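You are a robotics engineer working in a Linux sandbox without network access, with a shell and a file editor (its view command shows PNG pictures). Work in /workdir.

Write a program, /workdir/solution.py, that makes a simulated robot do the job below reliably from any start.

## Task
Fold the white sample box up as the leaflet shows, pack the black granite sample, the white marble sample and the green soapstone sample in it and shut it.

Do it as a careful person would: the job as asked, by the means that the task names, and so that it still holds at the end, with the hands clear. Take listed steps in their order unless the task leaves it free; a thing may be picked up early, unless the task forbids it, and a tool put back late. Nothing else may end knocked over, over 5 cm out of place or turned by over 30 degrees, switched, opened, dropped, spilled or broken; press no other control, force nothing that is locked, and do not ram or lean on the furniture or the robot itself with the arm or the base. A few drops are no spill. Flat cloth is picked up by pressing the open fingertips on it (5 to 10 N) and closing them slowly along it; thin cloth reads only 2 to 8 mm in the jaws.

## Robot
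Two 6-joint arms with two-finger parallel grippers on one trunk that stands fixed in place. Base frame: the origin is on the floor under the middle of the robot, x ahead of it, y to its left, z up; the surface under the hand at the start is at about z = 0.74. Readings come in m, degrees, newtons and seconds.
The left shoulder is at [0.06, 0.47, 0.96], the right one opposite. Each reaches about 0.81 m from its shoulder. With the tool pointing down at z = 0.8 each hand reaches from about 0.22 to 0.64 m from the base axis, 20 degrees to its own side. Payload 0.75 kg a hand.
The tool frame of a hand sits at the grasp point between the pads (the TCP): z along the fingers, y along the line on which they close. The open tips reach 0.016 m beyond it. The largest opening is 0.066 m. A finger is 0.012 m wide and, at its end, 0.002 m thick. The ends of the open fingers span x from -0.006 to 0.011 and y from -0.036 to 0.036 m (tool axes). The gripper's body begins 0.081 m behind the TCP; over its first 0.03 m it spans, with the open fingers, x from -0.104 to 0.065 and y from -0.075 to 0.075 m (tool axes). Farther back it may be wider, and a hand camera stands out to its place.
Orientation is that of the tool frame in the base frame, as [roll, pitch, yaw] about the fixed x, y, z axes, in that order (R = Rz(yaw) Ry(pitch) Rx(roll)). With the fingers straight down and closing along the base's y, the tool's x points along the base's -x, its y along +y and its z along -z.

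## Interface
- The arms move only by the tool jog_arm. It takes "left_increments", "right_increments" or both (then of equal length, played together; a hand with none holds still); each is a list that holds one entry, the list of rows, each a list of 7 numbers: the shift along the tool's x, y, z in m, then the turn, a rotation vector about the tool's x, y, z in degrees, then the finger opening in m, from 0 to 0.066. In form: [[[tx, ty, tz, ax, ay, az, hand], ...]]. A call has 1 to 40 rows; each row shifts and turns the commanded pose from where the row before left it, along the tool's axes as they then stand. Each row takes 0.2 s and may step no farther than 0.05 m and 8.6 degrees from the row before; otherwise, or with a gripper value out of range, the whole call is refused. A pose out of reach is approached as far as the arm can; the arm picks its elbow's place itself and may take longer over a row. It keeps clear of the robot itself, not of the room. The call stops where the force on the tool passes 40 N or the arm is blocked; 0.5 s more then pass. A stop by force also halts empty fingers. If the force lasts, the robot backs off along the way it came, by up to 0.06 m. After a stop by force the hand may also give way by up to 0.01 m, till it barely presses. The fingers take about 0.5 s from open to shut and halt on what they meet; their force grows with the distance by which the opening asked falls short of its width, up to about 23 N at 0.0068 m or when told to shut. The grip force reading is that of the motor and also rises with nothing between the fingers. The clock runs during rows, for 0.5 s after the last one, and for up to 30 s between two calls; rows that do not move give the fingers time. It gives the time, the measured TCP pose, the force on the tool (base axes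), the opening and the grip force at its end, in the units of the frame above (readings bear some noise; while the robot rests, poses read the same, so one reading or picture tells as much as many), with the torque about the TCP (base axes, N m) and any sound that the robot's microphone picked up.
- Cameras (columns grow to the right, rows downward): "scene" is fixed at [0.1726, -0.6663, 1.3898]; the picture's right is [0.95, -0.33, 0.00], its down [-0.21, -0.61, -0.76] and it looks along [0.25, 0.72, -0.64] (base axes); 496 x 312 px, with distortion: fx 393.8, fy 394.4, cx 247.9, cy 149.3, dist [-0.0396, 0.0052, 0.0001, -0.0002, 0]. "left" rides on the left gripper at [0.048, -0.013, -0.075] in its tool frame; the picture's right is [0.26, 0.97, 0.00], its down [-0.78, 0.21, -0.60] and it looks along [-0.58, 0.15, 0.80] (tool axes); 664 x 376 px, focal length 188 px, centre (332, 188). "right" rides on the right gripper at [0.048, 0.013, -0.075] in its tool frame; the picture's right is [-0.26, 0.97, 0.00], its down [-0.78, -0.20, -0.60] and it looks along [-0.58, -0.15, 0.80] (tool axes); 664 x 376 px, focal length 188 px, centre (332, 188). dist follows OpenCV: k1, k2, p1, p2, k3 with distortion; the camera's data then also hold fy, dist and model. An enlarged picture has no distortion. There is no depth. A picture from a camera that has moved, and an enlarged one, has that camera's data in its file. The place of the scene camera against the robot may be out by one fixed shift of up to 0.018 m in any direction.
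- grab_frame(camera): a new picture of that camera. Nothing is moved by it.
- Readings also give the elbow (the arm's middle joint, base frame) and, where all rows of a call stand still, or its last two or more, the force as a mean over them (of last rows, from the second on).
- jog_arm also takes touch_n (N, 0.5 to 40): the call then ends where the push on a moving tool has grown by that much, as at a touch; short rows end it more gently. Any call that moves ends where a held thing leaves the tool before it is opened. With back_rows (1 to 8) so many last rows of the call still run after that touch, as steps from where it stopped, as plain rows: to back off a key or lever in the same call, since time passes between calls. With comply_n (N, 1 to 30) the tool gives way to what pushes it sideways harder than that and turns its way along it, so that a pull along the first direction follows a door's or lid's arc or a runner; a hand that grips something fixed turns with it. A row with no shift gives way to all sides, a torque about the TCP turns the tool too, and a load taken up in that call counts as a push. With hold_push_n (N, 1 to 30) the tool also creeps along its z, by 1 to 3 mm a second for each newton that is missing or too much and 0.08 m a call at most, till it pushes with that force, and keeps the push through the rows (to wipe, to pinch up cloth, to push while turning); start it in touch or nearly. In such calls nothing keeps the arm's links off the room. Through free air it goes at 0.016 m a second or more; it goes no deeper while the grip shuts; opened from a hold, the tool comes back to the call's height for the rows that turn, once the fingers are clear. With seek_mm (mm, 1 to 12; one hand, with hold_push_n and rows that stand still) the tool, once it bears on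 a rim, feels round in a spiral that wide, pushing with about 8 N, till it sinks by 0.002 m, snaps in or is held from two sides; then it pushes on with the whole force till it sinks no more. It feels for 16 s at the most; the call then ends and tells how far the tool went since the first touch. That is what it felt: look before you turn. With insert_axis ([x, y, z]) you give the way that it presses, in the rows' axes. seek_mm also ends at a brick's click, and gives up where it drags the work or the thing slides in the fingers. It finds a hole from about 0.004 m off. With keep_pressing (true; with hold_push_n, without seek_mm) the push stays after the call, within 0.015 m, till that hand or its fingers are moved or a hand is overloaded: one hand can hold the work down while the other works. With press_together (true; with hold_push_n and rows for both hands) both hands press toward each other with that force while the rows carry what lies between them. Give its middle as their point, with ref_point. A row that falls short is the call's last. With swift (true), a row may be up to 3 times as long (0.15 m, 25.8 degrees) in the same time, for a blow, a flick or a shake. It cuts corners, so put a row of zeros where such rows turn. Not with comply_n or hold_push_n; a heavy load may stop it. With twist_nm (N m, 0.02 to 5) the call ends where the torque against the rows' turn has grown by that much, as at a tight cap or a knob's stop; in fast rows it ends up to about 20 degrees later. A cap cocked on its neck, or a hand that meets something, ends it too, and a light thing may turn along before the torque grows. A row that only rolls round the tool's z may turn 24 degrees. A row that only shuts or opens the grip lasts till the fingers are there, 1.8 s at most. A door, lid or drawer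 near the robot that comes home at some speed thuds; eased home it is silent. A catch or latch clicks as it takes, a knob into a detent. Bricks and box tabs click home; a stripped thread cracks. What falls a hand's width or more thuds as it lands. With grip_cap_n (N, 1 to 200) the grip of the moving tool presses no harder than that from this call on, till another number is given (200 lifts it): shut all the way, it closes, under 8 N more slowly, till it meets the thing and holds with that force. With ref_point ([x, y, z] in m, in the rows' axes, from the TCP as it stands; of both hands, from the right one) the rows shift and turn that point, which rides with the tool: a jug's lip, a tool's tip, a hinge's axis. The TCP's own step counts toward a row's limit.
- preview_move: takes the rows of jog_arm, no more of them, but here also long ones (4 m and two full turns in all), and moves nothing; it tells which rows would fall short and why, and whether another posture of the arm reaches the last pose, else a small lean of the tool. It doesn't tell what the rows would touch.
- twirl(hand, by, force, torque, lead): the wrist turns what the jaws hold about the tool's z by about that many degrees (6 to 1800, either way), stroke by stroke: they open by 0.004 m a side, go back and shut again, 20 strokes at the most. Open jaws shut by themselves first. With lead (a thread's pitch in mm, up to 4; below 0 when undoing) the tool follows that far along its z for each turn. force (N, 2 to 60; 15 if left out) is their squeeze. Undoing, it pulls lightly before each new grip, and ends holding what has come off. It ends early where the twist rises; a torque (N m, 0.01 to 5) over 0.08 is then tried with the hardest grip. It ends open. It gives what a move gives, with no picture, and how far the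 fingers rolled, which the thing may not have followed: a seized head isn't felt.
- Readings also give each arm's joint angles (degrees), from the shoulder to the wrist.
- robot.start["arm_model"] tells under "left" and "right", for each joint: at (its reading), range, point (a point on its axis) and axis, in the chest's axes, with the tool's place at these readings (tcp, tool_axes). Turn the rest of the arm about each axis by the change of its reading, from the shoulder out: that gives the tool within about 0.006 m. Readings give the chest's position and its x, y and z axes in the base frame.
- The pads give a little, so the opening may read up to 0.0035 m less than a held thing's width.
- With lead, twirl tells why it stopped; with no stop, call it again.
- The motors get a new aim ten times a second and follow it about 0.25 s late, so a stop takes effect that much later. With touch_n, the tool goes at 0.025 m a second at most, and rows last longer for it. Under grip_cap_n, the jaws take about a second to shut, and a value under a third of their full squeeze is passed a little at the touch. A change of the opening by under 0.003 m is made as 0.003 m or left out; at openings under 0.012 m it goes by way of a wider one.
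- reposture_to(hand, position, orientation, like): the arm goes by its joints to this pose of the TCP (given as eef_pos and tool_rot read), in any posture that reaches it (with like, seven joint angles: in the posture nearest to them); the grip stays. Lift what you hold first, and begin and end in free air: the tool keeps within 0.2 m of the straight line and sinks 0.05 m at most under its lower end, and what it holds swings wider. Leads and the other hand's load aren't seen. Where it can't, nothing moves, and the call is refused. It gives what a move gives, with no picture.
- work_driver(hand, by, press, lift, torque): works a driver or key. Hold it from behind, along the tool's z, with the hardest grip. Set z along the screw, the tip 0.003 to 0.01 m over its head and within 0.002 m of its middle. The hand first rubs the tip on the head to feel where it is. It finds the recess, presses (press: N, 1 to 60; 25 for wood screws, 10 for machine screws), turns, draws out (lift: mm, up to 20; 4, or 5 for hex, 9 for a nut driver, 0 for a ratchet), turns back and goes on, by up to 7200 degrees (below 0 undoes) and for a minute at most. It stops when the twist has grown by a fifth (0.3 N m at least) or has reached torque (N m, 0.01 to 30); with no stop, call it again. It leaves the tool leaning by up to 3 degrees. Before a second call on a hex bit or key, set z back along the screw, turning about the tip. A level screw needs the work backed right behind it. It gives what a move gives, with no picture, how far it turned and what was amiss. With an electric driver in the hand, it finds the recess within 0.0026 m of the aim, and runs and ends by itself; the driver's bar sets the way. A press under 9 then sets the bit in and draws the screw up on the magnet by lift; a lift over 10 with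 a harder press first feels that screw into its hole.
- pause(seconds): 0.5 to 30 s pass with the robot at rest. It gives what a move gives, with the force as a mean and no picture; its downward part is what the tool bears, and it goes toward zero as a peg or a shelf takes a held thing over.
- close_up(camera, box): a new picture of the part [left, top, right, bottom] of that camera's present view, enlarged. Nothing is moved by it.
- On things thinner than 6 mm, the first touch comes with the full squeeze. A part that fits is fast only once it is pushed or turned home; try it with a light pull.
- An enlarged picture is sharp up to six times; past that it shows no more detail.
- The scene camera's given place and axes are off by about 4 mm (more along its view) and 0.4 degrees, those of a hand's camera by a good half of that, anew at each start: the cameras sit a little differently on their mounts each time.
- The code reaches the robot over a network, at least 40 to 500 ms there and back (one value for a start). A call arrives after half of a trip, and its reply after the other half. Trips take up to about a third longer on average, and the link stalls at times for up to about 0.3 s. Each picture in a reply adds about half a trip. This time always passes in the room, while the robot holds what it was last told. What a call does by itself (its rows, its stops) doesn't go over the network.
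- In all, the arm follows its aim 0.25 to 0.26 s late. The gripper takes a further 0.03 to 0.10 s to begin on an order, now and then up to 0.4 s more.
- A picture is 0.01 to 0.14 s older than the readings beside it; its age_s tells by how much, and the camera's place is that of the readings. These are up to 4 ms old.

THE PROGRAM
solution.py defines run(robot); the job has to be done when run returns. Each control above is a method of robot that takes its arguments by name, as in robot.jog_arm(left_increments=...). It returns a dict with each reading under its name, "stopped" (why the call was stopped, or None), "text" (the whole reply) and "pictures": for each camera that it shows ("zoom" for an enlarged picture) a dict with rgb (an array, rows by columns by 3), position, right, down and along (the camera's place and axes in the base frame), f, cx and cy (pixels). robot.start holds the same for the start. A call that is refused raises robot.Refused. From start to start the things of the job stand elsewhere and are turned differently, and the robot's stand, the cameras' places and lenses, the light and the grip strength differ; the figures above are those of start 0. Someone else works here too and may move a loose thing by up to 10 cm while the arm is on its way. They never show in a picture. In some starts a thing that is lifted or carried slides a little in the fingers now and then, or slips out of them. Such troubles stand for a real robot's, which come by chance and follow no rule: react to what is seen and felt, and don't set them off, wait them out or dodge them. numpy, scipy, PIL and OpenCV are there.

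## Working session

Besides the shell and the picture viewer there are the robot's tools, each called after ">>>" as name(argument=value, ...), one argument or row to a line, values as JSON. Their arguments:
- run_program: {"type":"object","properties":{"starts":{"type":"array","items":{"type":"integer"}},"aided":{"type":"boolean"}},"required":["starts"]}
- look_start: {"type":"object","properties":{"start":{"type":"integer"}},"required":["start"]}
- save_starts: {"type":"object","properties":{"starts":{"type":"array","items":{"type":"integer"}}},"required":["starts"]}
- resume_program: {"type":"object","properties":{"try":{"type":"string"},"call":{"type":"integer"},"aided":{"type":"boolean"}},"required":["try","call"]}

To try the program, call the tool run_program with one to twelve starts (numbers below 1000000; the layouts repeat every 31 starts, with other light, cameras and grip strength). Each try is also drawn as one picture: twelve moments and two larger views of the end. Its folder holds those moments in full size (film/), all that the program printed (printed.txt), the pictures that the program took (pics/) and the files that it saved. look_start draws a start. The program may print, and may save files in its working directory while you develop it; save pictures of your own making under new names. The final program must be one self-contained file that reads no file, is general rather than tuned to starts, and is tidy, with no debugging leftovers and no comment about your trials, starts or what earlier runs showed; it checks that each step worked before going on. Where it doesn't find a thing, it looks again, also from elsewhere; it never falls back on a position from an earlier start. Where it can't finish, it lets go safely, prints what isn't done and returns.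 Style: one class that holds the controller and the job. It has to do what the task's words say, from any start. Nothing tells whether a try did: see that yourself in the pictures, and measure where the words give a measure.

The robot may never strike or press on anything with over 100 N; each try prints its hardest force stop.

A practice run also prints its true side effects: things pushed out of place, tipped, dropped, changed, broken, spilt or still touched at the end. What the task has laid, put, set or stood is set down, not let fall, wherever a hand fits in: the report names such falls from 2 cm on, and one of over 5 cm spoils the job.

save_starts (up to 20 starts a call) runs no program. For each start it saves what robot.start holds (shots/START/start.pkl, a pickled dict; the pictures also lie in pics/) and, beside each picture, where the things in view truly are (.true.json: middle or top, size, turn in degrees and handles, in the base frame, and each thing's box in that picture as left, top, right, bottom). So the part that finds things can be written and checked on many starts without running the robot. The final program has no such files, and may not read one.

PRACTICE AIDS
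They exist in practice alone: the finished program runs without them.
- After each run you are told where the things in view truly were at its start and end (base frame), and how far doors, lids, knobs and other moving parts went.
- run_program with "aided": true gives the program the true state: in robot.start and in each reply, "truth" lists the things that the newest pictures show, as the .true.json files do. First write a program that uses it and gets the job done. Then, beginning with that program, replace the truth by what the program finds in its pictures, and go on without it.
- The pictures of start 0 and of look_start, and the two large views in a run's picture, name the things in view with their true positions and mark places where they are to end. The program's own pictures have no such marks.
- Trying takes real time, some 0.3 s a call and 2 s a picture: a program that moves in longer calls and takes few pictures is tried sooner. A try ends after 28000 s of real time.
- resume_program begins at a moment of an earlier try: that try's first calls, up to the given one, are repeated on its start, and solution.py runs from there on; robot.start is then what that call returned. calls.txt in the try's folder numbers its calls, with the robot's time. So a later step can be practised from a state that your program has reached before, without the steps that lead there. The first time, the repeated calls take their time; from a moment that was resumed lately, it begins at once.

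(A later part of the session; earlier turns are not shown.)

```bash
cd /workdir && cat src/50_pack.py src/60_job.py
```

```text
    # ---------------------------------------------------------------- packing

    def grip_stroke(self, name, berth):
        """The ways to take a stone by its long faces and to set it down in a berth."""
        stone, ways, cost, tags = self.stones[name], [], [], []
        for lean, flip, end, y in itertools.product(range(-40, 41, 8), (1, -1), (1, -1), (0, 8, -8)):
            axes = turn(EY * lean * DEG) @ np.c_[-flip * EX, flip * EY, -EZ]
            grip = self.poses_at(np.array([0, 0, -2 * MM]), axes)
            taken = stone @ grip
            placed = self.box() @ frame(turn(EZ * end * np.pi / 2), (berth * MM, y * MM, CARD + STONE[2] / 2)) @ grip
            ways.append([raised(taken, 0.06), taken, raised(taken, CARRY), raised(placed, CARRY), placed, raised(placed, 0.06)])
            cost.append((0.1 * abs(lean) + 0.2 * abs(y)) * MM)
            tags.append((lean, flip, end, berth, y))
        return dict(ways=np.array(ways), cost=np.array(cost), gaps=[OPEN, OPEN, 0.05, 0.05, 0.054, 0.054], folds=[{}] * 6,
                    touched=(name, *self.packed), fixed=3, tags=tags)

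    def take_contents_along(self):
        self.stones.update({name: self.box() @ inside for name, inside in self.packed.items()})

    def berth_for(self, name):
        """The berth for a stone that suits it and the stones that are still to come."""
        waiting = [name] + [other for other in self.stones if other != name and other not in self.packed]
        free = [berth for berth in BERTHS if all(abs(berth - inside[0, 3] / MM) > 50 for inside in self.packed.values())]
        if len(free) < len(waiting):
            raise Trouble(f"there is no room in the box for the {STONES[name]}")
        merit = {}
        for stone, berth in itertools.product(waiting, free):
            stroke = self.grip_stroke(stone, berth)
            room = np.array([self.reach(hand, stroke["ways"]) for hand in HANDS])
            merit[stone, berth] = np.max(np.minimum(room, AMPLE) - stroke["cost"] - 0.02 * (room < 0))
        return max(itertools.permutations(free, len(waiting)),
                   key=lambda berths: sum(map(merit.get, zip(waiting, berths))) + 1 * MM * (berths[0] == 0))[0]

    def pack(self, name):
        """Carries a stone into a free berth of the box and sets it down there."""
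        if name not in self.stones:
            self.find_stone(name)
        hand, poses, _ = self.set_up(lambda: self.grip_stroke(name, self.berth_for(name)), stone=name)
        self.move(hand, poses[:2], 0.012, free=True)
        self.settle(hand, poses[1], 2 * MM)
        self.move(hand, [poses[1]] * 3, gap=[0.058, 0.05, 0.03])
        self.set_gap(hand, 0.03)
        grip, berth = np.linalg.inv(poses[1]) @ self.stones[name], np.linalg.inv(self.box()) @ poses[4]

        def carry_along(path, step, push=STONE_WEIGHT * EZ):
            try:
                if self.holds_stone(hand):
                    self.move(hand, path, step, push=push)
            finally:
                self.stones[name] = self.tool(hand) @ grip
            if not self.holds_stone(hand):
                raise Upset(f"the {STONES[name]} is not in the hand")

        carry_along(poses[2], 0.012)
        q = self.readings_for(hand, poses[2:4])[0]
        way = [self.true_chain(hand, q[0] + share * (q[1] - q[0]))[0] for share in np.linspace(0, 1, 7)[1:]]
        carry_along([frame(turn(EZ * np.arctan2(*(pose[:3, :3] @ poses[2, :3, :3].T)[[1, 0], 0])) @ poses[2, :3, :3],
                           (*pose[:2, 3], poses[3, 2, 3])) for pose in way], 0.025)
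        self.doubt_box(1 * MM, 0.3 * DEG)
        if self.confirm(self.take(hand)) is None:
            self.survey(OTHER[hand], moved=True)
            self.park(OTHER[hand])
        down = self.box() @ berth
        carry_along([raised(down, CARRY), raised(down, 22 * MM)], 0.01)
        aside = self.miss(hand, raised(down, 22 * MM)) * (1, 1, 0)
        down = frame(origin=-0.7 * aside) @ down
        carry_along([raised(down, 8 * MM), down, raised(down, -1 * MM)], 0.004, np.outer([STONE_WEIGHT, STONE_WEIGHT, -4], EZ))
        self.set_gap(hand, 0.054)
        self.stones[name] = self.box() @ berth @ grip
        self.move(hand, raised(down, 0.07), 0.012)
        self.set_gap(hand, OPEN)
        if not self.spot_stone(self.take(hand), name, 0.02) and name != "white":
            self.find_stone(name)
        inside = np.linalg.inv(self.box()) @ self.stones[name]
        if abs(inside[0, 3]) < 0.095 and abs(inside[1, 3]) < 0.055:
            self.packed[name] = inside

    def holds_stone(self, hand):
        return self.grips(hand) and abs(self.opening(hand) - STONE[1]) < 6 * MM

    # ---------------------------------------------------------------- the lid

    def flap_stroke(self):
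        """The fingers take the standing flap and lift the lid by it."""
        first, flap = self.fold("back"), self.fold("flap")
        schedule = [dict(back=angle) for angle in np.linspace(first, 72, 7)]
        ways, cost, tags = [], [], []
        for bend, give in ((0, 0.15), (18, 0.15), (18, 0.5)):
            panels = np.array([self.crease("flap", dict(folds, flap=flap + bend - give * (folds["back"] - first)))
                               for folds in schedule])
            for along, lean, flip in itertools.product((0, 25, -25, 50, -50), range(-45, 46, 9), (1, -1)):
                grip = self.poses_at(np.array([15, along, 0]) * MM, turn(EZ * lean * DEG) @ np.c_[flip * EY, -flip * EZ, -EX])
                back = frame(origin=0.045 * turn(EZ * lean * DEG) @ EX)
                ways.append([panels[0] @ back @ grip, *(panels @ grip), panels[-1] @ back @ grip])
                cost.append((0.05 * abs(lean) + 0.04 * abs(along) + 0.05 * bend + 2 * give) * MM)
                tags.append((along, lean, flip, bend, give))
        return dict(ways=np.array(ways), cost=np.array(cost), gaps=[0.04, 0.04] + [0.003] * 6 + [0.04], tags=tags,
                    folds=schedule[:1] + schedule + schedule[-1:], touched=("flap",), holds=[(x, -68, 48) for x in (0, 40, -40)])

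    def lift_lid(self):
        """Bends the back wall up by the lid, so that a finger fits under the lid from then on."""
        hand, poses, stroke = self.set_up(self.flap_stroke)
        with self.stroke_by(hand, dict(back=18, lid=2, flap=self.fold("flap"))):
            self.move(hand, poses[1], 0.01, free=True)
            self.move(hand, [poses[1]] * 3, gap=[0.025, 0.01, 0.0])
            self.sweep_through(hand, poses[2:-1], [2 * EZ] * (len(poses) - 3), 0.012)
            self.set_gap(hand, 0.04)
            self.move(hand, poses[-1], 0.015)

    def lid_stroke(self):
        """The shut fingers push the lid up from behind and over, until the flap hangs just above the front wall."""
        back, lid = self.fold("back"), self.fold("lid")
        schedule = [dict(back=angle, lid=lid) for angle in self.sweep(back, 90)]
        schedule += [dict(back=90, lid=angle) for angle in np.linspace(max(lid, 20), 42, 3)]
        axes = self.attitudes(72, 12)
        axes = axes[axes[:, :, 2] @ self.box()[:3, 1] < -0.3]
        points = np.array([(np.interp(folds["back"] + folds["lid"], (30, 70, 130), (0.122, 0.108, LID_LEVER)), 0)
                           for folds in schedule])
        stroke = self.poke_stroke("lid", schedule + [dict(back=90, lid=70), dict(back=90, lid=90)], np.r_[points, points[[-1, -1]]], axes)
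        ways = stroke["ways"][:, :-2]
        ways[:, 0] = ways[:, 1]
        ways[:, 0, :3, 3] += 0.035 * self.box()[:3, 1]
        count = len(schedule) + 2
        return dict(stroke, ways=ways, gaps=stroke["gaps"][:count], folds=stroke["folds"][:count], touched=("lid", "flap"),
                    cost=10 * MM * np.abs(axes[:, :, 2] @ self.box()[:3, 1] + 0.75) + 5 * MM * np.abs(axes[:, :, 2] @ self.box()[:3, 0]),
                    holds=[(x, -68, 48) for x in (0, 40, -40)])

    def cap_stroke(self, hand):
        """One open finger rides on the lid while the other swings the flap in and lets it go behind the front wall.

        Each key: the lid's slope and the flap's fold, where the riding finger is along and above the lid, the roll of
        the hand against the lid, and its opening.
        """
        flap = self.fold("flap")
        first = np.interp(flap, (20, 57), (123, 115))
        keys = np.array([(23, flap, first, 35, 32, 46), (23, flap, first, 5, 32, 46), (22, flap, first, 0, 32, 46),
                         (22, 70, 105, 0, 32, 46), (22, 90, 96, 0, 32, 46), (21, 108, 88, 0, 32, 46),
                         (17, 108, 88, 0, 32, 46), (12, 106, 89, 0, 32, 46), (11, 88, 91, 0, 23, 57), (10, 88, 93, 0, 8, 57),
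                         (5, 86, 95, 0, 0, 30), (0, 86, 95, 0, 0, 30), (0, 86, 95, 60, 0, 30)])
        folds = [dict(back=86, lid=94 - slope, flap=angle) for slope, angle in keys[:, :2]]
        lids, gaps = np.array([self.crease("lid", fold) for fold in folds]), keys[:, 5] * MM
        rolls = Rotation.from_rotvec(np.outer(-keys[:, 4] * DEG, EY)).as_matrix()
        ways, cost, tags = [], [], []
        for along, lean, flip in itertools.product((0, 25, -25), range(-40, 41, 8), (1, -1)):
            points = np.c_[keys[:, 2], np.full(len(keys), along), -1.5 - keys[:, 3]] * MM
            axes = rolls @ turn(EX * lean * DEG) @ np.c_[-flip * EY, flip * EX, EZ]
            corner = TIP + EX * 4.5 * MM * np.clip(axes[-1, 2, 0] * 8, -1, 1) - np.outer(flip * gaps / 2, EY)
            ways.append(lids @ self.poses_at(points, axes, corner))
            cost.append((0.08 * abs(lean) + 0.05 * abs(along)) * MM)
            tags.append((along, lean, flip))
        return dict(ways=np.array(ways), cost=np.array(cost), gaps=gaps, folds=folds, touched=("lid", "flap"),
                    hands=[hand], held=3, tags=tags)

    def shifted(self, poses, x, y, z):
        """Poses moved along the axes of the box (mm)."""
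        return frame(origin=self.box()[:3, :3] @ (x, y, z) * MM) @ poses

    def shut(self):
        hand, poses, stroke = self.set_up(self.lid_stroke)
        flap = self.fold("flap")
        with self.stroke_by(OTHER[hand], dict(back=88, lid=93, flap=86), dict(back=52, lid=52, flap=flap),
                            dict(back=25, lid=10, flap=flap)):
            self.swing_lid(hand, poses, stroke)

    def swing_lid(self, hand, poses, stroke):
        """One hand pushes the lid over and then backs the box, while the other guides the flap in and presses it home."""
        self.move(hand, poses[1], 0.012, free=True)
        self.move(hand, poses[2:-2], 0.012, push=2 * np.array(stroke["pushes"][:-2]))
        guide, axes, inward = OTHER[hand], poses[:1, :3, :3], self.box()[:3, 1]
        trim = {h: np.zeros(3) for h in HANDS}

        def on_lid(angle, radius=LID_LEVER):
            return self.touch("lid", dict(back=89, lid=angle), np.array([radius, 0]), axes)[0][0]

        def go(goals, pushes=None, step=0.005, gap=None):
            """Moves the hands, and trims their next moves by how far they ended above or below their goals."""
            self.move_both({h: frame(origin=trim[h]) @ pose for h, pose in goals.items()}, step, {guide: gap}, pushes)
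            high = {h: self.miss(h, np.reshape(pose, (-1, 4, 4))[-1])[2] for h, pose in goals.items()}
            for h in goals:
                trim[h][2] = np.clip(trim[h][2] - 0.8 * high[h], -10 * MM, 12 * MM)
            return high

        self.expect("back", 90, 1)
        self.expect("lid", 42, 3)
        (_, hold), self.holding = self.holding, None
        self.move(guide, [hold, raised(hold, 0.01), self.shifted(hold, 0, -50, 20)], 0.012)
        for angle in (52, 61, LID_AJAR + 2):
            go({hand: on_lid(angle)})
        self.expect("lid", LID_AJAR, 2)
        _, way, stroke = self.set_up(lambda: self.cap_stroke(guide))
        go({guide: way[1]})
        go({guide: way[2]})
        along = carry(np.linalg.inv(self.box()) @ way[2], TIP)[0] / MM
        stop = self.poses_at(self.spot(along, 75, 25), axes[0])
        self.move(hand, [raised(on_lid(LID_AJAR), 0.015), self.shifted(stop, 0, 12, 60), self.shifted(stop, 0, 12, 0), stop], 0.015)
        force = 0
        for k, more in zip(range(3, 8), (2, 1.5, 1, 0, 0)):
            force += more
            go({guide: way[k]}, {guide: force * inward - 2 * EZ}, 0.003)
            force = np.clip(force - 0.3 * self.miss(guide, way[k]) @ inward / MM, 0, 12)
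        for k in (8, 9):
            go({guide: way[k]}, {guide: -4 * EZ}, 0.003, stroke["gaps"][k])
        self.move(guide, way[10], 0.004, stroke["gaps"][10], -6 * EZ)
        for force in (5, 9, 13, 18):
            self.move(guide, [way[11]] * 2, 0.004, push=-force * EZ)
            if self.miss(guide, way[11])[2] < 0:
                break
        self.move(hand, [self.shifted(stop, 0, 20, 0), self.shifted(stop, 0, 40, 60)], 0.012)
        self.move(guide, [way[11], raised(way[11], 0.02)], 0.004)
        self.move(guide, raised(way[11], 0.1), 0.012)

    # ---------------------------------------------------------------- the job

    def work(self, *tasks):
        """Takes steps toward the first task that is not done, until all are.

        A task is what it is for, a test that is given the number of steps taken toward it, and the step, likewise.
        """
        taken = collections.Counter()
        while todo := [task for task in tasks if not task[1](taken[task[0]])]:
            what, _, step = todo[0]
            if taken[what] == MOST_TRIES:
                raise Trouble(f"failed to {what}")
            log("==", what, taken[what])
            try:
                step(taken[what])
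            except Upset as upset:
                log("UPSET", upset)
                self.recover()
            taken[what] += 1

    def folding(self, name, least, step, gauge=None):
        """The task of folding a panel until it rests beyond an angle; a little less will do after repeated tries."""
        return (f"fold the {name}", lambda tries: self.fold(gauge or name) > least - 2 * max(tries - 1, 0),
                lambda _: step(name))

    def free_hands(self):
        """Sets down or lets go of whatever the hands hold, and lifts them clear."""
        (holder, hold), self.holding = self.holding or (None, None), None
        if holder:
            with contextlib.suppress(Trouble):
                self.move(holder, [hold] * 2, push=-HOLD_DOWN * EZ)
        for hand in sorted(HANDS, key=lambda h: h == holder):
            with contextlib.suppress(Trouble):
                if self.holds_stone(hand):
                    self.move(hand, raised(self.tool(hand), TABLE + 6 * MM - carry(self.tool(hand), TIP)[2]), 0.005, touch_n=10)
            with contextlib.suppress(Trouble):
                self.set_gap(hand, min(OPEN, self.opening(hand) + 0.012 * self.grips(hand)), grip_cap_n=200)
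            with contextlib.suppress(Trouble):
                self.move(hand, raised(self.tool(hand), max(0.01, TABLE + 0.1 - carry(self.tool(hand), TIP)[2])), 0.012)

    def recover(self):
        """After a stroke went wrong: frees the hands and sees how things stand."""
        for _ in range(3):
            self.free_hands()
            for name, pose in self.stones.items():
                self.stones[name] = flat_frame(*pose[:2, 3], np.arctan2(pose[1, 0], pose[0, 0]), min(pose[2, 3], TABLE + 0.012))
            hand = min(HANDS, key=lambda h: np.linalg.norm(self.tool(h)[:2, 3] - self.box()[:2, 3]))
            with contextlib.suppress(Upset):
                return self.survey(hand)
        raise Trouble("the hands keep being stopped")

    def raise_panel(self, name):
        if self.edge_height(name) < 6 * MM:
            self.pinch(name)
        if self.edge_height(name) > 5 * MM:
            self.hook(name)

    def raising_strokes(self, name):
        bent = dict(top=3, inner=7) if name == "inner" else {name: 12}
        return [self.supposing(bent, self.lift_stroke, name), self.pinch_stroke(name)]

    def preparing(self, strokes):
        """The task of sliding the box, once, to where the strokes that a function gives are easy."""
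        return "place the box", lambda tries: tries > 0, lambda _: self.station(strokes())

    def raise_sides(self):
        def ease(name):
            return min(self.prospects(stroke, np.eye(4)[None])[0] for stroke in self.raising_strokes(name)) + self.crease(name)[0, 3]

        first, second = sorted(SIDES, key=ease, reverse=True)
        self.work(self.folding(first, 77, self.raise_panel))
        self.work(self.preparing(lambda: self.raising_strokes(second)), self.folding(second, 77, self.raise_panel))

    def fold_ears(self):
        self.work(self.preparing(lambda: [self.ear_stroke(name) for name in FRONT_EARS + BACK_EARS]),
                  *(self.folding(name, 68, self.poke) for name in FRONT_EARS + BACK_EARS))

    def lock_front(self):
        def tucked(_):
            return self.clicks > 0 or self.fold("front") > 80 and self.fold("top") + self.fold("inner") > 165

        def click(tries):
            if tries and not self.clicks:
                self.reseat()
            if self.clicks < 2:
                self.press_tabs((0, 0, 60, -60, 0)[tries])

        self.work(self.folding("inner", 36, self.raise_panel, "front"),
                  ("tuck the inner wall down", tucked, lambda _: self.tuck()),
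                  ("click the tabs home", lambda tries: self.clicks >= 2 or self.clicks == 1 and tries > 2,
                   click))

    def crease_lid(self):
        self.work(*(self.folding(name, 88, self.poke) for name in BACK_EARS))
        self.work(self.preparing(lambda: [stroke for name in WINGS + ("flap",) for stroke in self.raising_strokes(name)]),
                  *(self.folding(name, 88, self.raise_panel) for name in WINGS), self.folding("flap", 40, self.raise_panel))

    def pack_stones(self):
        def closing_strokes():
            berths = zip(("green", "black", "white"), sorted(BERTHS, key=lambda berth: self.spot(berth, 0, 0)[0]))
            return [self.supposing(dict(back=17), self.lid_stroke), self.flap_stroke(),
                    self.cap_stroke(OTHER[self.lid_hand()]), *(self.grip_stroke(*pair) for pair in berths)]

        self.work(self.preparing(closing_strokes),
                  *((f"pack the {STONES[name]}", lambda _, name=name: name in self.packed,
                     lambda _, name=name: self.pack(name)) for name in STONES))

    def shut_lid(self):
        self.work(("lift the lid", lambda _: self.fold("back") > 9, lambda _: self.lift_lid()),
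                  ("shut the lid", lambda _: self.fold("back") > 80 and self.fold("back") + self.fold("lid") > 173,
                   lambda _: self.shut()))

    def stages(self):
        return [("find the things", self.find_everything), ("raise the sides", self.raise_sides),
                ("fold the ears in", self.fold_ears), ("lock the front wall", self.lock_front),
                ("fold the wings and the flap", self.crease_lid), ("pack the samples", self.pack_stones),
                ("shut the lid", self.shut_lid)]

    def run(self):
        stages = self.stages()
        try:
            while stages:
                stages[0][1]()
                del stages[0]
        except (Trouble, self.robot.Refused) as trouble:
            print(f"Not done: {', '.join(what for what, _ in stages)} ({trouble}).")
            self.free_hands()
        else:
            print("The box is folded, packed and shut.")
        for hand in HANDS:
            with contextlib.suppress(Trouble):
                self.park(hand)
```

```bash
cd /workdir && cat src/35_look.py src/30_plan.py
```

```text
    # ---------------------------------------------------------------- looking

    def viewpoint(self, hand, targets, faces, obstacles, unlike):
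        """A pose in which a hand's camera sees most of some points, past its own fingers and the other arm.

        faces tell for each point from where it is best seen, and by their length how much it counts.
        """
        weights, steps = np.linalg.norm(faces, axis=1) / np.linalg.norm(faces, axis=1).sum(), np.arange(-0.12, 0.121, 0.06)
        floor = max(TABLE, obstacles[:, 2].max(initial=0) - 0.06)
        eyes = np.array(list(itertools.product(steps, steps, (0.19, 0.24, 0.3)))) + np.r_[(weights @ targets)[:2], floor]
        sights, blockers = targets - eyes[:, None], self.others(hand) - eyes[:, None]
        distance, along = np.linalg.norm(sights, axis=-1), unit(sights) @ blockers.transpose(0, 2, 1)
        blocked = (along > 0) & (along < distance[..., None]) & (np.sum(blockers ** 2, -1)[:, None] - along ** 2 < 0.02 ** 2)
        facing = np.interp(-np.sum(unit(sights) * unit(faces), -1), (-0.5, -0.1, 0.1, 0.45), (0.8, 0.2, 0.2, 1))
        worth = weights * ~blocked.any(2) * np.minimum(1, np.sqrt(0.22 / distance)) * facing
        axes, mount, blind = self.attitudes(45, 15), self.mount(hand), self.blind[hand]
        poses = self.poses_at(eyes[:, None], axes, mount[:3, 3])
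        q, slack = self.readings_for(hand, poses)
        at_eye, at_axes = np.nonzero(slack > 6 * DEG)
        local = sights[at_eye].astype("f4") @ (axes @ mount[:3, :3]).astype("f4")[at_axes]
        pixels = local[..., :2] / np.maximum(local[..., 2:], 5 * MM) * 0.53 * blind.shape[0] + np.array(blind.shape[::-1]) / 2
        clear = sample((~blind).view("u1"), pixels, cv2.BORDER_CONSTANT)
        poses, q = poses[at_eye, at_axes], q[at_eye, at_axes]
        merit = np.sum(worth[at_eye] * clear, 1) - 0.02 * np.abs(q - self.goal[hand]).sum(1) - 0.1 * (1 + poses[:, 2, 2])
        for pose in unlike:
            merit -= 0.3 * (np.linalg.norm(poses[:, :3, 3] - pose[:3, 3], axis=1) < 0.1)
            merit -= 0.3 * (poses[:, :3, 0] @ pose[:3, 0] > 0.6)
        for part in np.array_split(np.argsort(-merit), 1 + len(merit) // 400):
            free = self.room(hand, poses[part], OPEN, (), np.vstack([obstacles, self.others(hand)])) > 8 * MM
            if free.any():
                return poses[part[free.argmax()]]
        raise Trouble(f"the {hand} hand has no room to look from")

    def look_over(self, hand, targets, faces, obstacles, seen_from):
        """Takes a picture of some points from a place other than those in seen_from, and adds the place to these."""
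        other = OTHER[hand]
        busy = self.holding is not None and self.holding[0] == other or self.holds_stone(other)
        if not busy and np.linalg.norm(self.tool(other)[:2, 3] - targets[:, :2].mean(0)) < 0.2:
            self.park(other)
        seen_from.append(self.viewpoint(hand, targets, faces, obstacles, seen_from))
        self.travel(hand, seen_from[-1], OPEN)
        return self.take(hand)

    def confirm(self, view, guess=None, widest=28, least=0):
        """Corrects the estimate by a picture, provided that the picture shows the box as it is thought to be.

        Returns None if it does not, and otherwise the panels that are not quite where they were looked for.
        """
        state, cov = self.state.copy(), self.cov.copy()
        shows, fitting = self.observe(view, guess, widest)
        if np.count_nonzero(shows & fitting) < max(least, 0.6 * np.count_nonzero(shows) - 6):
            self.state, self.cov = state, cov
            return None
        self.take_contents_along()
        shown, fitted = (np.bincount(self.edges[0][which], minlength=len(NAMES)) for which in (shows, shows & fitting))
        return [name for k, name in enumerate(NAMES) if name in self.loose() and fitted[k] < 0.5 * shown[k] - 4]

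    def locked(self):
        """The panels that the tabs hold fast, with their angles."""
        return LOCKED if self.clicks >= 2 else {}

    def loose(self):
        """The panels that have been bent and are not locked, with their angles."""
        return {name: self.fold(name) for name in NAMES if abs(self.fold(name)) > 4 and name not in self.locked()}

    def fit_box(self, view, outcomes, places=None, strict=True):
        """Searches a picture for the box and refines what is found. Tells whether the result fits the picture."""
        state, cov = self.state.copy(), self.cov.copy()
        for last in (False, True):
            place, folds = self.search_box(view, outcomes, places)
            log("   found", place / (MM, MM, DEG), {n: round(a) for n, a in folds.items()})
            for name, angle in folds.items():
                self.expect(name, angle, 3)
            shift = place - self.state[BOX_AT:BOX_AT + 3]
            if places is not None:
                self.doubt_box(np.linalg.norm(shift[:2]), shift[2])
            guess = self.state.copy()
            guess[BOX_AT:BOX_AT + 3] = place
            amiss = self.confirm(view, guess, 12, least=50)
            log("   amiss", amiss)
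            if amiss == [] or amiss and last and not strict:
                return True
            self.state, self.cov = state.copy(), cov.copy()
            loose = {name: self.fold(name) for name in amiss or self.loose() if name not in ("top", "inner")}
            outcomes = [{**loose, **folds} for folds in outcomes]
        return False

    def survey(self, hand, *outcomes, moved=False, seen_from=None):
        """Looks at the box from above and brings its place and its folds up to date.

        outcomes give the folds that a stroke has changed, with the angles that it may have left them at.
        """
        outcomes = [{name: folds[name] for name in folds if name not in self.locked()} for folds in outcomes] or [{}]
        seen_from = [] if seen_from is None else seen_from
        for name in self.loose():
            self.cov[(FOLD_AT + NAMES.index(name),) * 2] += (1.5 * DEG) ** 2
        for name, angle in {**outcomes[0], **self.locked()}.items():
            self.expect(name, angle, 10 if name in outcomes[0] else 0.3)
        self.doubt_box(3 * MM, 1 * DEG)
        for attempt in range(6):
            poses = self.panel_poses()
            parts = [carry(poses[name], np.c_[PANELS[name][3], np.zeros(len(PANELS[name][3]))] * MM) for name in NAMES]
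            faces = [poses[name][:3, 2] * (1 + 12 * (name in outcomes[0]) / (len(outcomes[0]) or 1)) / len(part)
                     for name, part in zip(NAMES, parts) for _ in part]
            obstacles = np.vstack([self.card_points(folds) for folds in outcomes])
            view = self.look_over(hand, np.vstack(parts), np.array(faces), obstacles, seen_from)
            around = np.array(list(itertools.product(range(-2, 3), repeat=3))) * (0.05, 0.05, 15 * DEG)
            if not moved and self.fit_box(view, outcomes, strict=attempt == 0):
                return
            if self.fit_box(view, outcomes, self.state[BOX_AT:BOX_AT + 3] + around, strict=attempt == 0):
                return
            if attempt:
                self.let_go()
            if attempt % 2 and not self.holds_stone(OTHER[hand]):
                hand = OTHER[hand]
        raise Trouble("the box cannot be made out")

    @contextlib.contextmanager
    def stroke_by(self, hand, *outcomes):
        """Frames a stroke: whether it runs to its end or is stopped, a look then tells which outcome it had."""
        outcomes, before = list(outcomes), {name: self.fold(name) for name in outcomes[0]}
        try:
            yield outcomes
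        except Upset:
            log("UPSET in stroke")
            self.free_hands()
            outcomes.append(before)
        self.survey(hand, *outcomes)

    def spot_stone(self, view, name, within=None):
        """Brings a stone's pose up to date from a picture. Tells whether the picture shows it."""
        last = self.stones.get(name)
        pose = self.search_stone(view, name) if within is None else self.search_stone(view, name, last[:3, 3], within)
        if pose is not None:
            self.stones[name] = pose if last is None or pose[:3, 0] @ last[:3, 0] > 0 else pose @ frame(turn(EZ * np.pi))
        return pose is not None

    def find_stone(self, name):
        """Looks for a stone, first about where it was last seen and then all over the table."""
        last, seen_from = self.stones.pop(name, None), []
        spots = [(0.42, 0.35), (0.42, -0.3), (0.42, 0.05), (0.55, 0.42), (0.32, 0.45), (0.52, -0.4), (0.32, -0.4)]
        spots = sorted(spots, key=lambda spot: spot[1] > -0.1) if name == "green" else spots
        self.let_go()
        for x, y in ([] if last is None else [last[:2, 3]] * 2) + spots:
            patch = np.array(list(itertools.product(*[np.linspace(-0.1, 0.1, 5)] * 2, [0.0]))) + (x, y, TABLE)
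            view = self.look_over("left" if y > 0.05 else "right", patch, 0 * patch + EZ, self.card_points(), seen_from)
            self.confirm(view)
            if self.spot_stone(view, name):
                return
        raise Trouble(f"the {STONES[name]} is nowhere to be seen")

    def find_everything(self):
        """Finds the blank, the leaflet and the stones, and learns where the hands and their cameras truly are."""
        for hand in HANDS:
            self.adjust(self.prepare(hand, self.robot.start["pictures"][hand]), self.finger_points, self.measure_fingers, (14, 8, 4, 3))
        places = np.array(list(itertools.product(np.arange(0.28, 0.55, 0.06), np.arange(-0.14, 0.3, 0.06), np.arange(0, 360, 20) * DEG)))
        for lookouts in (dict(right=(0.3, -0.08), left=(0.32, 0.3)), dict(right=(0.36, -0.25), left=(0.34, 0.12)),
                         dict(left=(0.36, 0.4), right=(0.38, 0.05))):
            for hand, (x, y) in lookouts.items():
                self.travel(hand, frame(turn(EY * 12 * DEG) @ DOWN, (x, y, 1.03)), OPEN)
            views = [self.take(hand) for hand in sorted(HANDS, key=lambda h: abs(lookouts[h][1] - 0.05))]
            for k, (spread, value) in enumerate(zip((0.3, 0.3, 5), (0.4, 0.05, np.pi))):
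                self.doubt(BOX_AT + k, spread, value)
            for k, value in enumerate(self.search_box(views[0], places=places)[0]):
                self.doubt(BOX_AT + k, (0.05, 0.05, 0.2)[k], value)
            if self.confirm(views[0], widest=40, least=100) is not None:
                self.confirm(views[1], widest=40)
                break
        else:
            raise Trouble("the blank is nowhere to be seen")

        def find_others():
            self.leaflet = self.search_leaflet(views)
            for name in STONES:
                any(self.spot_stone(view, name) for view in sorted(views, key=lambda v: (v["hand"] == "left") == (name == "green")))

        find_others()
        for hand in HANDS:
            seen_from = []
            for _ in range(2):
                self.survey(hand, seen_from=seen_from)
        find_others()
        for name in STONES:
            if name not in self.stones:
                self.find_stone(name)
        self.first_x = self.state[BOX_AT]
    # ---------------------------------------------------------------- room for the hands

    @staticmethod
    def hand_corners(gap):
        """Points on the outline of a hand, in its tool frame."""
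        blocks = [corner for block in HAND_BLOCKS for corner in itertools.product(
            *(np.linspace(low, high, 2 + (high - low) // 60) for low, high in zip(*block)))]
        fingers = [(4.5 + sx * width, sy * (gap / 2 / MM + y), 16 - back) for back, width, thick in FINGER
                   for sx in (1, -1) for sy in (1, -1) for y in (0, thick)]
        return np.array(blocks + fingers) * MM

    @staticmethod
    def hand_distance(points, gap, spare=0.0):
        """How far points given in the tool frame lie outside the hand; the last stretch of the fingers is spared."""
        x, y, z = (points[..., k] / np.float32(MM) for k in range(3))
        back, aside = 16 - z, np.abs(y) - gap / 2 / MM
        distance = np.maximum.reduce([spare / MM - back, back - 92, -aside, aside - 25, (aside - 2 - 0.42 * back) * 0.92,
                                      np.abs(x - 4.5) - 30, (np.abs(x - 4.5) - 5 - 0.36 * back) * 0.94])
        for low, high in HAND_BLOCKS:
            np.minimum(distance, np.maximum.reduce([low[0] - x, x - high[0], low[1] - y, y - high[1],
                                                    low[2] - z, z - high[2]]), out=distance)
        return distance * MM

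    def arm_points(self, hand, pose=None, gap=None):
        """Points on a hand and its forearm, as it stands or in a pose."""
        q = self.joints[hand] if pose is None else self.readings_for(hand, pose)[0]
        pose, points, _ = self.true_chain(hand, q)
        corners = self.hand_corners(self.gap[hand] if gap is None else gap)
        ring = np.vstack([np.eye(3), -np.eye(3)]) * 0.03
        forearm = [points[3] + share * (points[2] - points[3]) + ring for share in (0, 0.15, 0.3, 0.5, 0.75)]
        return np.vstack([carry(pose, corners)] + forearm)

    def card_points(self, folds=None, without=()):
        """Points on the stones and on the panels that stand off the table."""
        poses = self.panel_poses(folds)
        points = np.vstack([carry(poses[name], self.skin[name]) for name in NAMES if name not in without]
                           + [carry(pose, self.skin["stone"]) for name, pose in self.stones.items() if name not in without])
        return points[points[:, 2] > TABLE + 6 * MM]

    @staticmethod
    def model_skin():
        """For each panel, points in its middle plane: close together on its outline, sparse inside."""
        skin = {"stone": np.mgrid[-1:1:8j, -1:1:6j, 1:1:1j].reshape(3, -1).T * STONE / 2}
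        for name, (_, _, _, outline, _) in PANELS.items():
            corners = np.array(outline)
            rim = [np.linspace(a, b, int(np.linalg.norm(b - a) / 8) + 1, endpoint=False)
                   for a, b in zip(corners, np.roll(corners, -1, 0))]
            low, high = corners.min(0), corners.max(0)
            grid = np.mgrid[low[0] + 11:high[0] - 5:15, low[1] + 11:high[1] - 5:15].reshape(2, -1).T
            flat = np.vstack(rim + [grid[Job.outside_by(name, grid * MM) < 0]])
            skin[name] = np.c_[flat * MM, np.full(len(flat), CARD / 2)]
        return skin

    def leaflet_distance(self, points):
        if self.leaflet is None:
            return np.ones(points.shape[:-1])
        local = carry(np.linalg.inv(self.leaflet), points)
        return np.maximum.reduce([local[..., 2], np.abs(local[..., 0]) - 0.21, local[..., 1] - 0.3])

    def table_room(self, poses):
        return (poses[..., 2, :3] @ self.hull.T).min(-1) + poses[..., 2, 3] - TABLE - 8 * MM

    def open_room(self, poses):
        """How far a hand in these poses keeps from the table, the robot's body and the leaflet, less the margins."""
        corners = self.hull @ np.swapaxes(poses[..., :3, :3], -1, -2) + poses[..., None, :3, 3]
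        body = np.maximum(corners[..., 0] - BODY_FRONT, corners[..., 2] - BODY_TOP)
        return np.minimum(np.minimum(body, self.leaflet_distance(corners) - 12 * MM).min(-1), self.table_room(poses))

    def narrow(self, room, poses, gap, points, margin, spare=0.0):
        """Lowers the room of each pose to the hand's distance from some points, less a margin."""
        alive = np.flatnonzero(room > -10 * MM)
        if len(points) and len(alive):
            low, high = poses[alive, :3, 3].min(0) - 0.24, poses[alive, :3, 3].max(0) + 0.24
            points = points[((points > low) & (points < high)).all(1)].astype("f4")
            for part in np.array_split(alive, 1 + len(alive) * len(points) // 200000):
                local = (points - poses[part, None, :3, 3].astype("f4")) @ poses[part, :3, :3].astype("f4")
                room[part] = np.minimum(room[part], self.hand_distance(local, gap, spare).min(1, initial=1) - margin)

    def room(self, hand, poses, gap, near=(), far=(), spare=0.0, reach=True):
        """The clearance of a hand in each of many poses, less the margin that each kind of obstacle calls for.

        near are points of things that the hand works among, far are points of things to stay well clear of.
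        """
        room = self.open_room(poses)
        if reach:
            room = np.minimum(room, 0.2 * (self.readings_for(hand, poses)[1] - 2 * DEG))
        self.narrow(room, poses, gap, near, 2.5 * MM, spare)
        self.narrow(room, poses, gap, far, 15 * MM)
        return room

    @staticmethod
    def attitudes(most=60, pitch=10, rolls=12):
        """Tool orientations that lean up to so many degrees from straight down."""
        leans = [(a, b, 0) for a in range(-most, most + 1, pitch) for b in range(-most, most + 1, pitch)
                 if np.hypot(a, b) <= most + 1]
        spins = Rotation.from_rotvec(np.outer(np.arange(rolls) * 2 * np.pi / rolls, EZ)).as_matrix()
        axes = Rotation.from_rotvec(np.array(leans) * DEG).as_matrix()[:, None] @ spins @ np.diag([-1.0, 1, -1])
        return axes.reshape(-1, 3, 3)

    @staticmethod
    def poses_at(point, axes, local=TIP):
        """Tool poses with these axes that have the tool's point local at a point of the room."""
        origin = point - (axes @ local[..., None])[..., 0]
        poses = np.zeros(origin.shape[:-1] + (4, 4))
        poses[..., :3, :3], poses[..., :3, 3], poses[..., 3, 3] = axes, origin, 1
        return poses

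    def spot(self, x, y, z):
        """A point of the box's frame, given in mm, in the room."""
        return carry(self.box(), np.array([x, y, z]) * MM)

    def place(self, point, down, closing, local=TIP):
        """The tool's pose with its point local at a point of the box's frame (mm), along and closing as given there."""
        z = unit(down)
        y = unit(closing - z * (z @ closing))
        axes = np.c_[np.cross(y, z), y, z]
        return self.box() @ frame(axes, np.array(point) * MM - axes @ local)

    def others(self, hand):
        """Points on the other arm."""
        return self.arm_points(OTHER[hand])

    def joint_path(self, hand, start, end, pace):
        """Joint readings, one per row, straight in the joints; the last rows are short."""
        shift = np.linalg.norm(self.chain(hand, start)[0][:3, 3] - self.chain(hand, end)[0][:3, 3])
        count = int(np.ceil(max(shift / pace, np.abs(end - start).max() / (7 * DEG), 1e-3)))
        return [start + (end - start) * share / count for share in np.r_[1:count, count - 0.4, count - 0.1, count]]

    def travel(self, hand, pose, gap=None):
        """Takes the hand to a pose: straight out from among things, across through free air, and straight in."""
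        near, far = self.card_points(), self.others(hand)
        gaps = self.gap[hand], self.gap[hand] if gap is None else gap

        def clearance(poses, widths):
            room = np.min([self.room(hand, poses, width, near, far, reach=False) for width in widths], 0)
            return np.minimum(room, poses[:, 2, 3] + poses[:, 2, :3] @ TIP - TABLE - CARD)

        def outlets(start, width):
            found = []
            for size, up in [(0, 1)] + list(itertools.product((0.03, 0.06, 0.1, 0.16), (1, 0.5, 0))):
                leg = np.array([frame(start[:3, :3], start[:3, 3] + share * size * unit(up * EZ - (1 - up) * start[:3, 2]))
                                for share in np.linspace(0, 1, 2 + int(size / 0.012))])
                q, slack = self.readings_for(hand, leg)
                if slack.min() > 0 and np.abs(np.diff(q, axis=0)).max() < 40 * DEG or size == 0:
                    room = clearance(leg, [width])
                    found.append((size + 0.01 * (1 - up) + 30 * max(0, min(room[0], 4 * MM) - room.min() - 1 * MM), q[-1]))
            return found

        if self.readings_for(hand, pose)[1] < 0:
            raise Trouble(f"the {hand} hand cannot reach where it is needed")
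        ways, best = itertools.product(outlets(self.tool(hand), gaps[0]), outlets(pose, gaps[1])), None
        for (out, first), (back, second) in sorted(ways, key=lambda way: way[0][0] + way[1][0]):
            if best is not None and out + back >= best[0]:
                break
            across = np.array([self.true_chain(hand, q)[0] for q in [first] + self.joint_path(hand, first, second, 0.02)])
            cost = out + back + 15 * max(0, 0.02 - clearance(across, set(gaps)).min())
            if best is None or cost < best[0]:
                best = cost, first, second
        before, stops, points = self.joints[hand], [self.goal[hand], *best[1:], self.readings_for(hand, pose)[0]], []
        for leg, (a, b) in enumerate(zip(stops, stops[1:])):
            if np.abs(b - (before if leg == 0 else a)).max() > 1e-4 or leg == 1:
                path = self.joint_path(hand, a, b, 0.04 if leg == 1 else 0.02)
                points += [(q, np.zeros(6), gaps[leg > 0]) for q in path]
        self.play({hand: self.rows_for(hand, points)})
        self.learn_friction(hand, before)
```

```bash
cd /workdir && cat tools/win.sh tools/sum.sh; grep -n "MARK\|==" runs/049_start2/printed.txt | tail -20; ls runs/049_start2
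```

```text
#!/bin/bash
# win.sh RUN_START from to [pattern]
r=$1; d=/workdir/runs/$(printf %03d ${r%_*})_start${r#*_}
awk -v a=$2 -v b=$3 '$1+0>0{n=$1+0} n>=a&&n<=b' $d/log.txt | grep -E "${4:-.}" | grep -vE "^MARK|worth|folds|^[0-9]+ t[0-9]+ *$" | sed -E "s/^([0-9]+) t[0-9]+ [a-zA-Z_<>]+:[0-9]+ /\1 /; s/ \(the readings.*//; s/; the commanded.*//; s/stopped in row ([0-9]+) \(([a-z]+) hand\): the/\2 r\1/; s/on the tool passed its limit //; s/front ear/fe/g; s/back ear/be/g; s/False False//; s/  */ /g; s/'//g" | cut -c1-160
#!/bin/bash
# sum.sh RUN_START [from] [to]: tasks, stops, failed looks and fixes
r=$1; d=/workdir/runs/$(printf %03d ${r%_*})_start${r#*_}
awk -v a=${2:-0} -v b=${3:-99999} '$1+0>0{n=$1+0; t=$2} n>=a&&n<=b{ if($1=="=="){printf "%s %s %s\n",n,t,$0} else if($1=="seen"){split($2,p,"/"); if(p[1]<0.72*p[2]||$0~/: -?([89]|[0-9][0-9]+)[,}]/)print} else if($1=="station"){ s=$0; gsub(/[][]/," ",s); split(s,q," "); if(q[2]!=q[5])print} else if($0~/!!|FIX|END|stone err/)print}' $d/log.txt | sed -E "s/^([0-9]+) t[0-9]+ [a-zA-Z_<>]+:[0-9]+ /\1 /; s/ \(the readings.*//; s/stopped in row [0-9]+ \(([a-z]+) hand\): the/\1/; s/on the tool passed its limit //; s/  */ /g; s/'//g" | cut -c1-170 | awk '/ == /{sub(/ == (fold )?the /," "); printf "%s%s;", (p?" ":""), $0; p=1; next} {if(p)print ""; p=0; print} END{if(p)print ""}'
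calls.txt
film
film.png
log.pkl
log.txt
pics
printed.txt
solution.py
```

```bash
cd /workdir && grep -n "MARK\|^==" runs/049_start2/log.txt | tail -12; bash tools/win.sh 49_2 183 225 | cut -c1-200
```

```text
267:== fold the inner 0
269:MARK 151
313:== tuck the inner wall down 0
315:MARK 183
373:== tuck the inner wall down 1
375:MARK 223
419:== tuck the inner wall down 2
421:MARK 251
463:== tuck the inner wall down 3
465:MARK 278
509:== tuck the inner wall down 4
511:MARK 306
183 go 
 station [401.9 -53.7 7. ] [401.9 -53.7 7. ] 2.84 2.84
 choose right (-40, 0, 1, 5) room 9.5 
184 let_go L tip -2,21,59 miss -1,-1,-4 F 5,-6,-4 g0.0 box 400,-49,7 
185 travel R tip 125,-38,66 miss 1,2,-1 F 2,2,3 g59.7 
186 set_up right 
 seen 66/70 v27 [ 2.1 -4.2 -0.1] {}
187 clamp R tip 113,-40,8 miss 2,-0,-1 F 17,12,-3 g59.7 
188 clamp R tip 111,-40,5 miss -1,-0,-4 F 7,5,1 g2.6 front=42.8 sideR=92.0 feR=88.6 box 400,-48,7 
189 clamp R tip 110,-40,3 miss -2,-0,-2 F -9,-6,21 g2.6 box 399,-49,7 
190 let_go R tip 111,-39,3 miss -0,1,-4 F 7,6,-4 g2.6 box 400,-48,7 
191 set_gap R tip 113,-39,5 miss 1,1,-2 F 3,3,-3 g50.5 sideR=77.9 feR=76.4 box 397,-47,7 
192 let_go R tip 111,-40,59 miss -1,0,-5 F -1,-1,-4 g50.5 
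 choose left (0, 27, 1, 0) room 10.3 
193 travel L tip -122,-3,68 miss 1,1,-1 F 1,-1,4 g60.3 
194 set_up left 
 seen 93/94 v28 [ 3. -5.2 -0.3] {front: 4, sideR: 7}
195 clamp L tip -111,-2,8 miss 1,2,-2 F -4,8,3 g60.3 
196 clamp L tip -110,-5,11 miss 1,-1,0 F 1,-2,-0 g2.3 sideL=89.3 feL=85.7 box 398,-48,7 
197 clamp L tip -111,-2,6 miss 1,2,-1 F 2,-5,20 g2.6 feL=86.6 box 397,-48,7 
 choose right (20, 0, -1) room 15.0 
198 travel R tip 20,-161,89 miss -0,1,1 F 2,0,3 g44.4 
199 set_up right 
 seen 53/66 v29 [ 0.8 -5.7 -0.4] {front: 4, sideR: 3, feL: -6}
200 tuck R tip 21,-161,56 miss 1,1,3 F 2,0,3 g44.4 
201 tuck R tip 16,-65,58 miss -4,1,-2 F -8,-8,7 g44.1 front=91.2 top=31.0 inner=26.9 sideR=74.6 feR=100.4 feL=103.0 box 397,-47,7 
202 tuck R tip 21,-69,14 miss 1,-4,2 F -9,-2,6 g40.3 front=89.2 top=97.7 inner=59.4 sideR=90.2 feR=90.0 feL=89.6 
203 tuck R tip 20,-65,4 miss -0,2,-1 F -7,-1,7 g37.1 top=96.8 inner=61.4 box 397,-48,6 
204 tuck R tip 19,-63,4 miss -1,3,-1 F -5,-3,2 g28.4 box 397,-51,5 
205 tuck R tip 19,-65,4 miss -1,2,-1 F 2,2,5 g20.6 top=82.6 inner=82.6 sideR=88.6 
206 tuck R tip 20,-67,4 miss -0,-0,-1 F -2,0,6 g14.2 top=71.3 inner=102.1 box 397,-50,5 
207 tuck R tip 20,-68,4 miss 0,-1,-1 F -4,-3,4 g8.4 front=90.4 top=69.8 inner=110.3 box 397,-49,6 
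208 tuck R tip 20,-68,4 miss 0,-1,-1 F -4,-3,5 g8.4 
209 seat R tip 20,-66,10 miss 0,1,-6 F 5,6,-8 g16.2 front=89.1 top=72.6 inner=99.4 sideL=91.9 box 397,-50,5 tilt3 
210 set_gap R tip 20,-66,11 miss 0,1,-5 F 7,8,-0 g15.1 inner=100.7 
211 seat R tip 20,-66,5 miss 0,1,-2 F -0,-0,2 g14.8 top=71.7 sideL=91.1 box 397,-50,5 tilt1 
212 seat R tip 20,-67,4 miss -0,0,-4 F 2,2,10 g14.8 box 397,-50,5 
213 seat R tip 20,-67,3 miss 0,0,-5 F 3,3,13 g14.5 
214 set_gap R tip 20,-67,3 miss 0,0,-5 F 4,5,12 g14.5 
215 tuck R tip 25,-54,13 miss 5,-7,0 F -11,-12,3 g66.1 front=70.8 top=52.3 inner=57.5 sideR=84.4 feR=86.6 sideL=90.2 feL=88.6 box 397,-49,6 
216 tuck R tip 21,-49,90 miss 1,-2,-5 F 2,2,-6 g65.8 front=50.6 inner=56.6 sideR=80.8 feR=79.8 feL=87.1 
217 let_go L tip -110,-0,5 miss -1,3,-5 F 3,-5,1 g2.3 top=51.4 box 396,-49,6 
218 set_gap L tip -112,-1,6 miss -3,2,-3 F 2,-7,-4 g49.6 sideL=81.0 feL=81.7 box 398,-48,6 
219 let_go L tip -110,-1,60 miss -1,2,-7 F -0,0,-5 g49.6 
220 travel L tip -30,387,216 miss -2,-2,2 F 6,-6,-0 g49.6 
221 travel R tip 38,16,120 miss 3,-2,0 F -15,-15,-2 g65.8 
222 look_over right 
 found [400.8 -53.7 5.7] {front: 51, top: 66, inner: 40}
 seen 115/135 v30 [ 0.4 -5.8 -0.1] {top: 16, inner: -16, feR: 8, sideL: 10, feL: 6}
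 amiss [sideL]
 found [401.8 -52.7 6. ] {sideL: 76, front: 51, top: 66, inner: 40}
 seen 119/132 v30 [ 1. -5.5 -0.2] {top: 15, inner: -16, feR: 9}
 amiss []
FIX [ 1. -5.5 -0.2] {top: 15, inner: -16}
== tuck the inner wall down 1
223 go 
 station [399. -53.5 5.8] [399. -53.5 5.8] 2.86 2.86
 choose right (0, 18, 1, 0) room 9.4 
224 travel R tip 116,6,69 miss 1,2,1 F -4,-3,2 g59.7 
225 set_up right 
 seen 69/74 v31 [ 1.6 -3.8 -0.4] {feR: 8}
```

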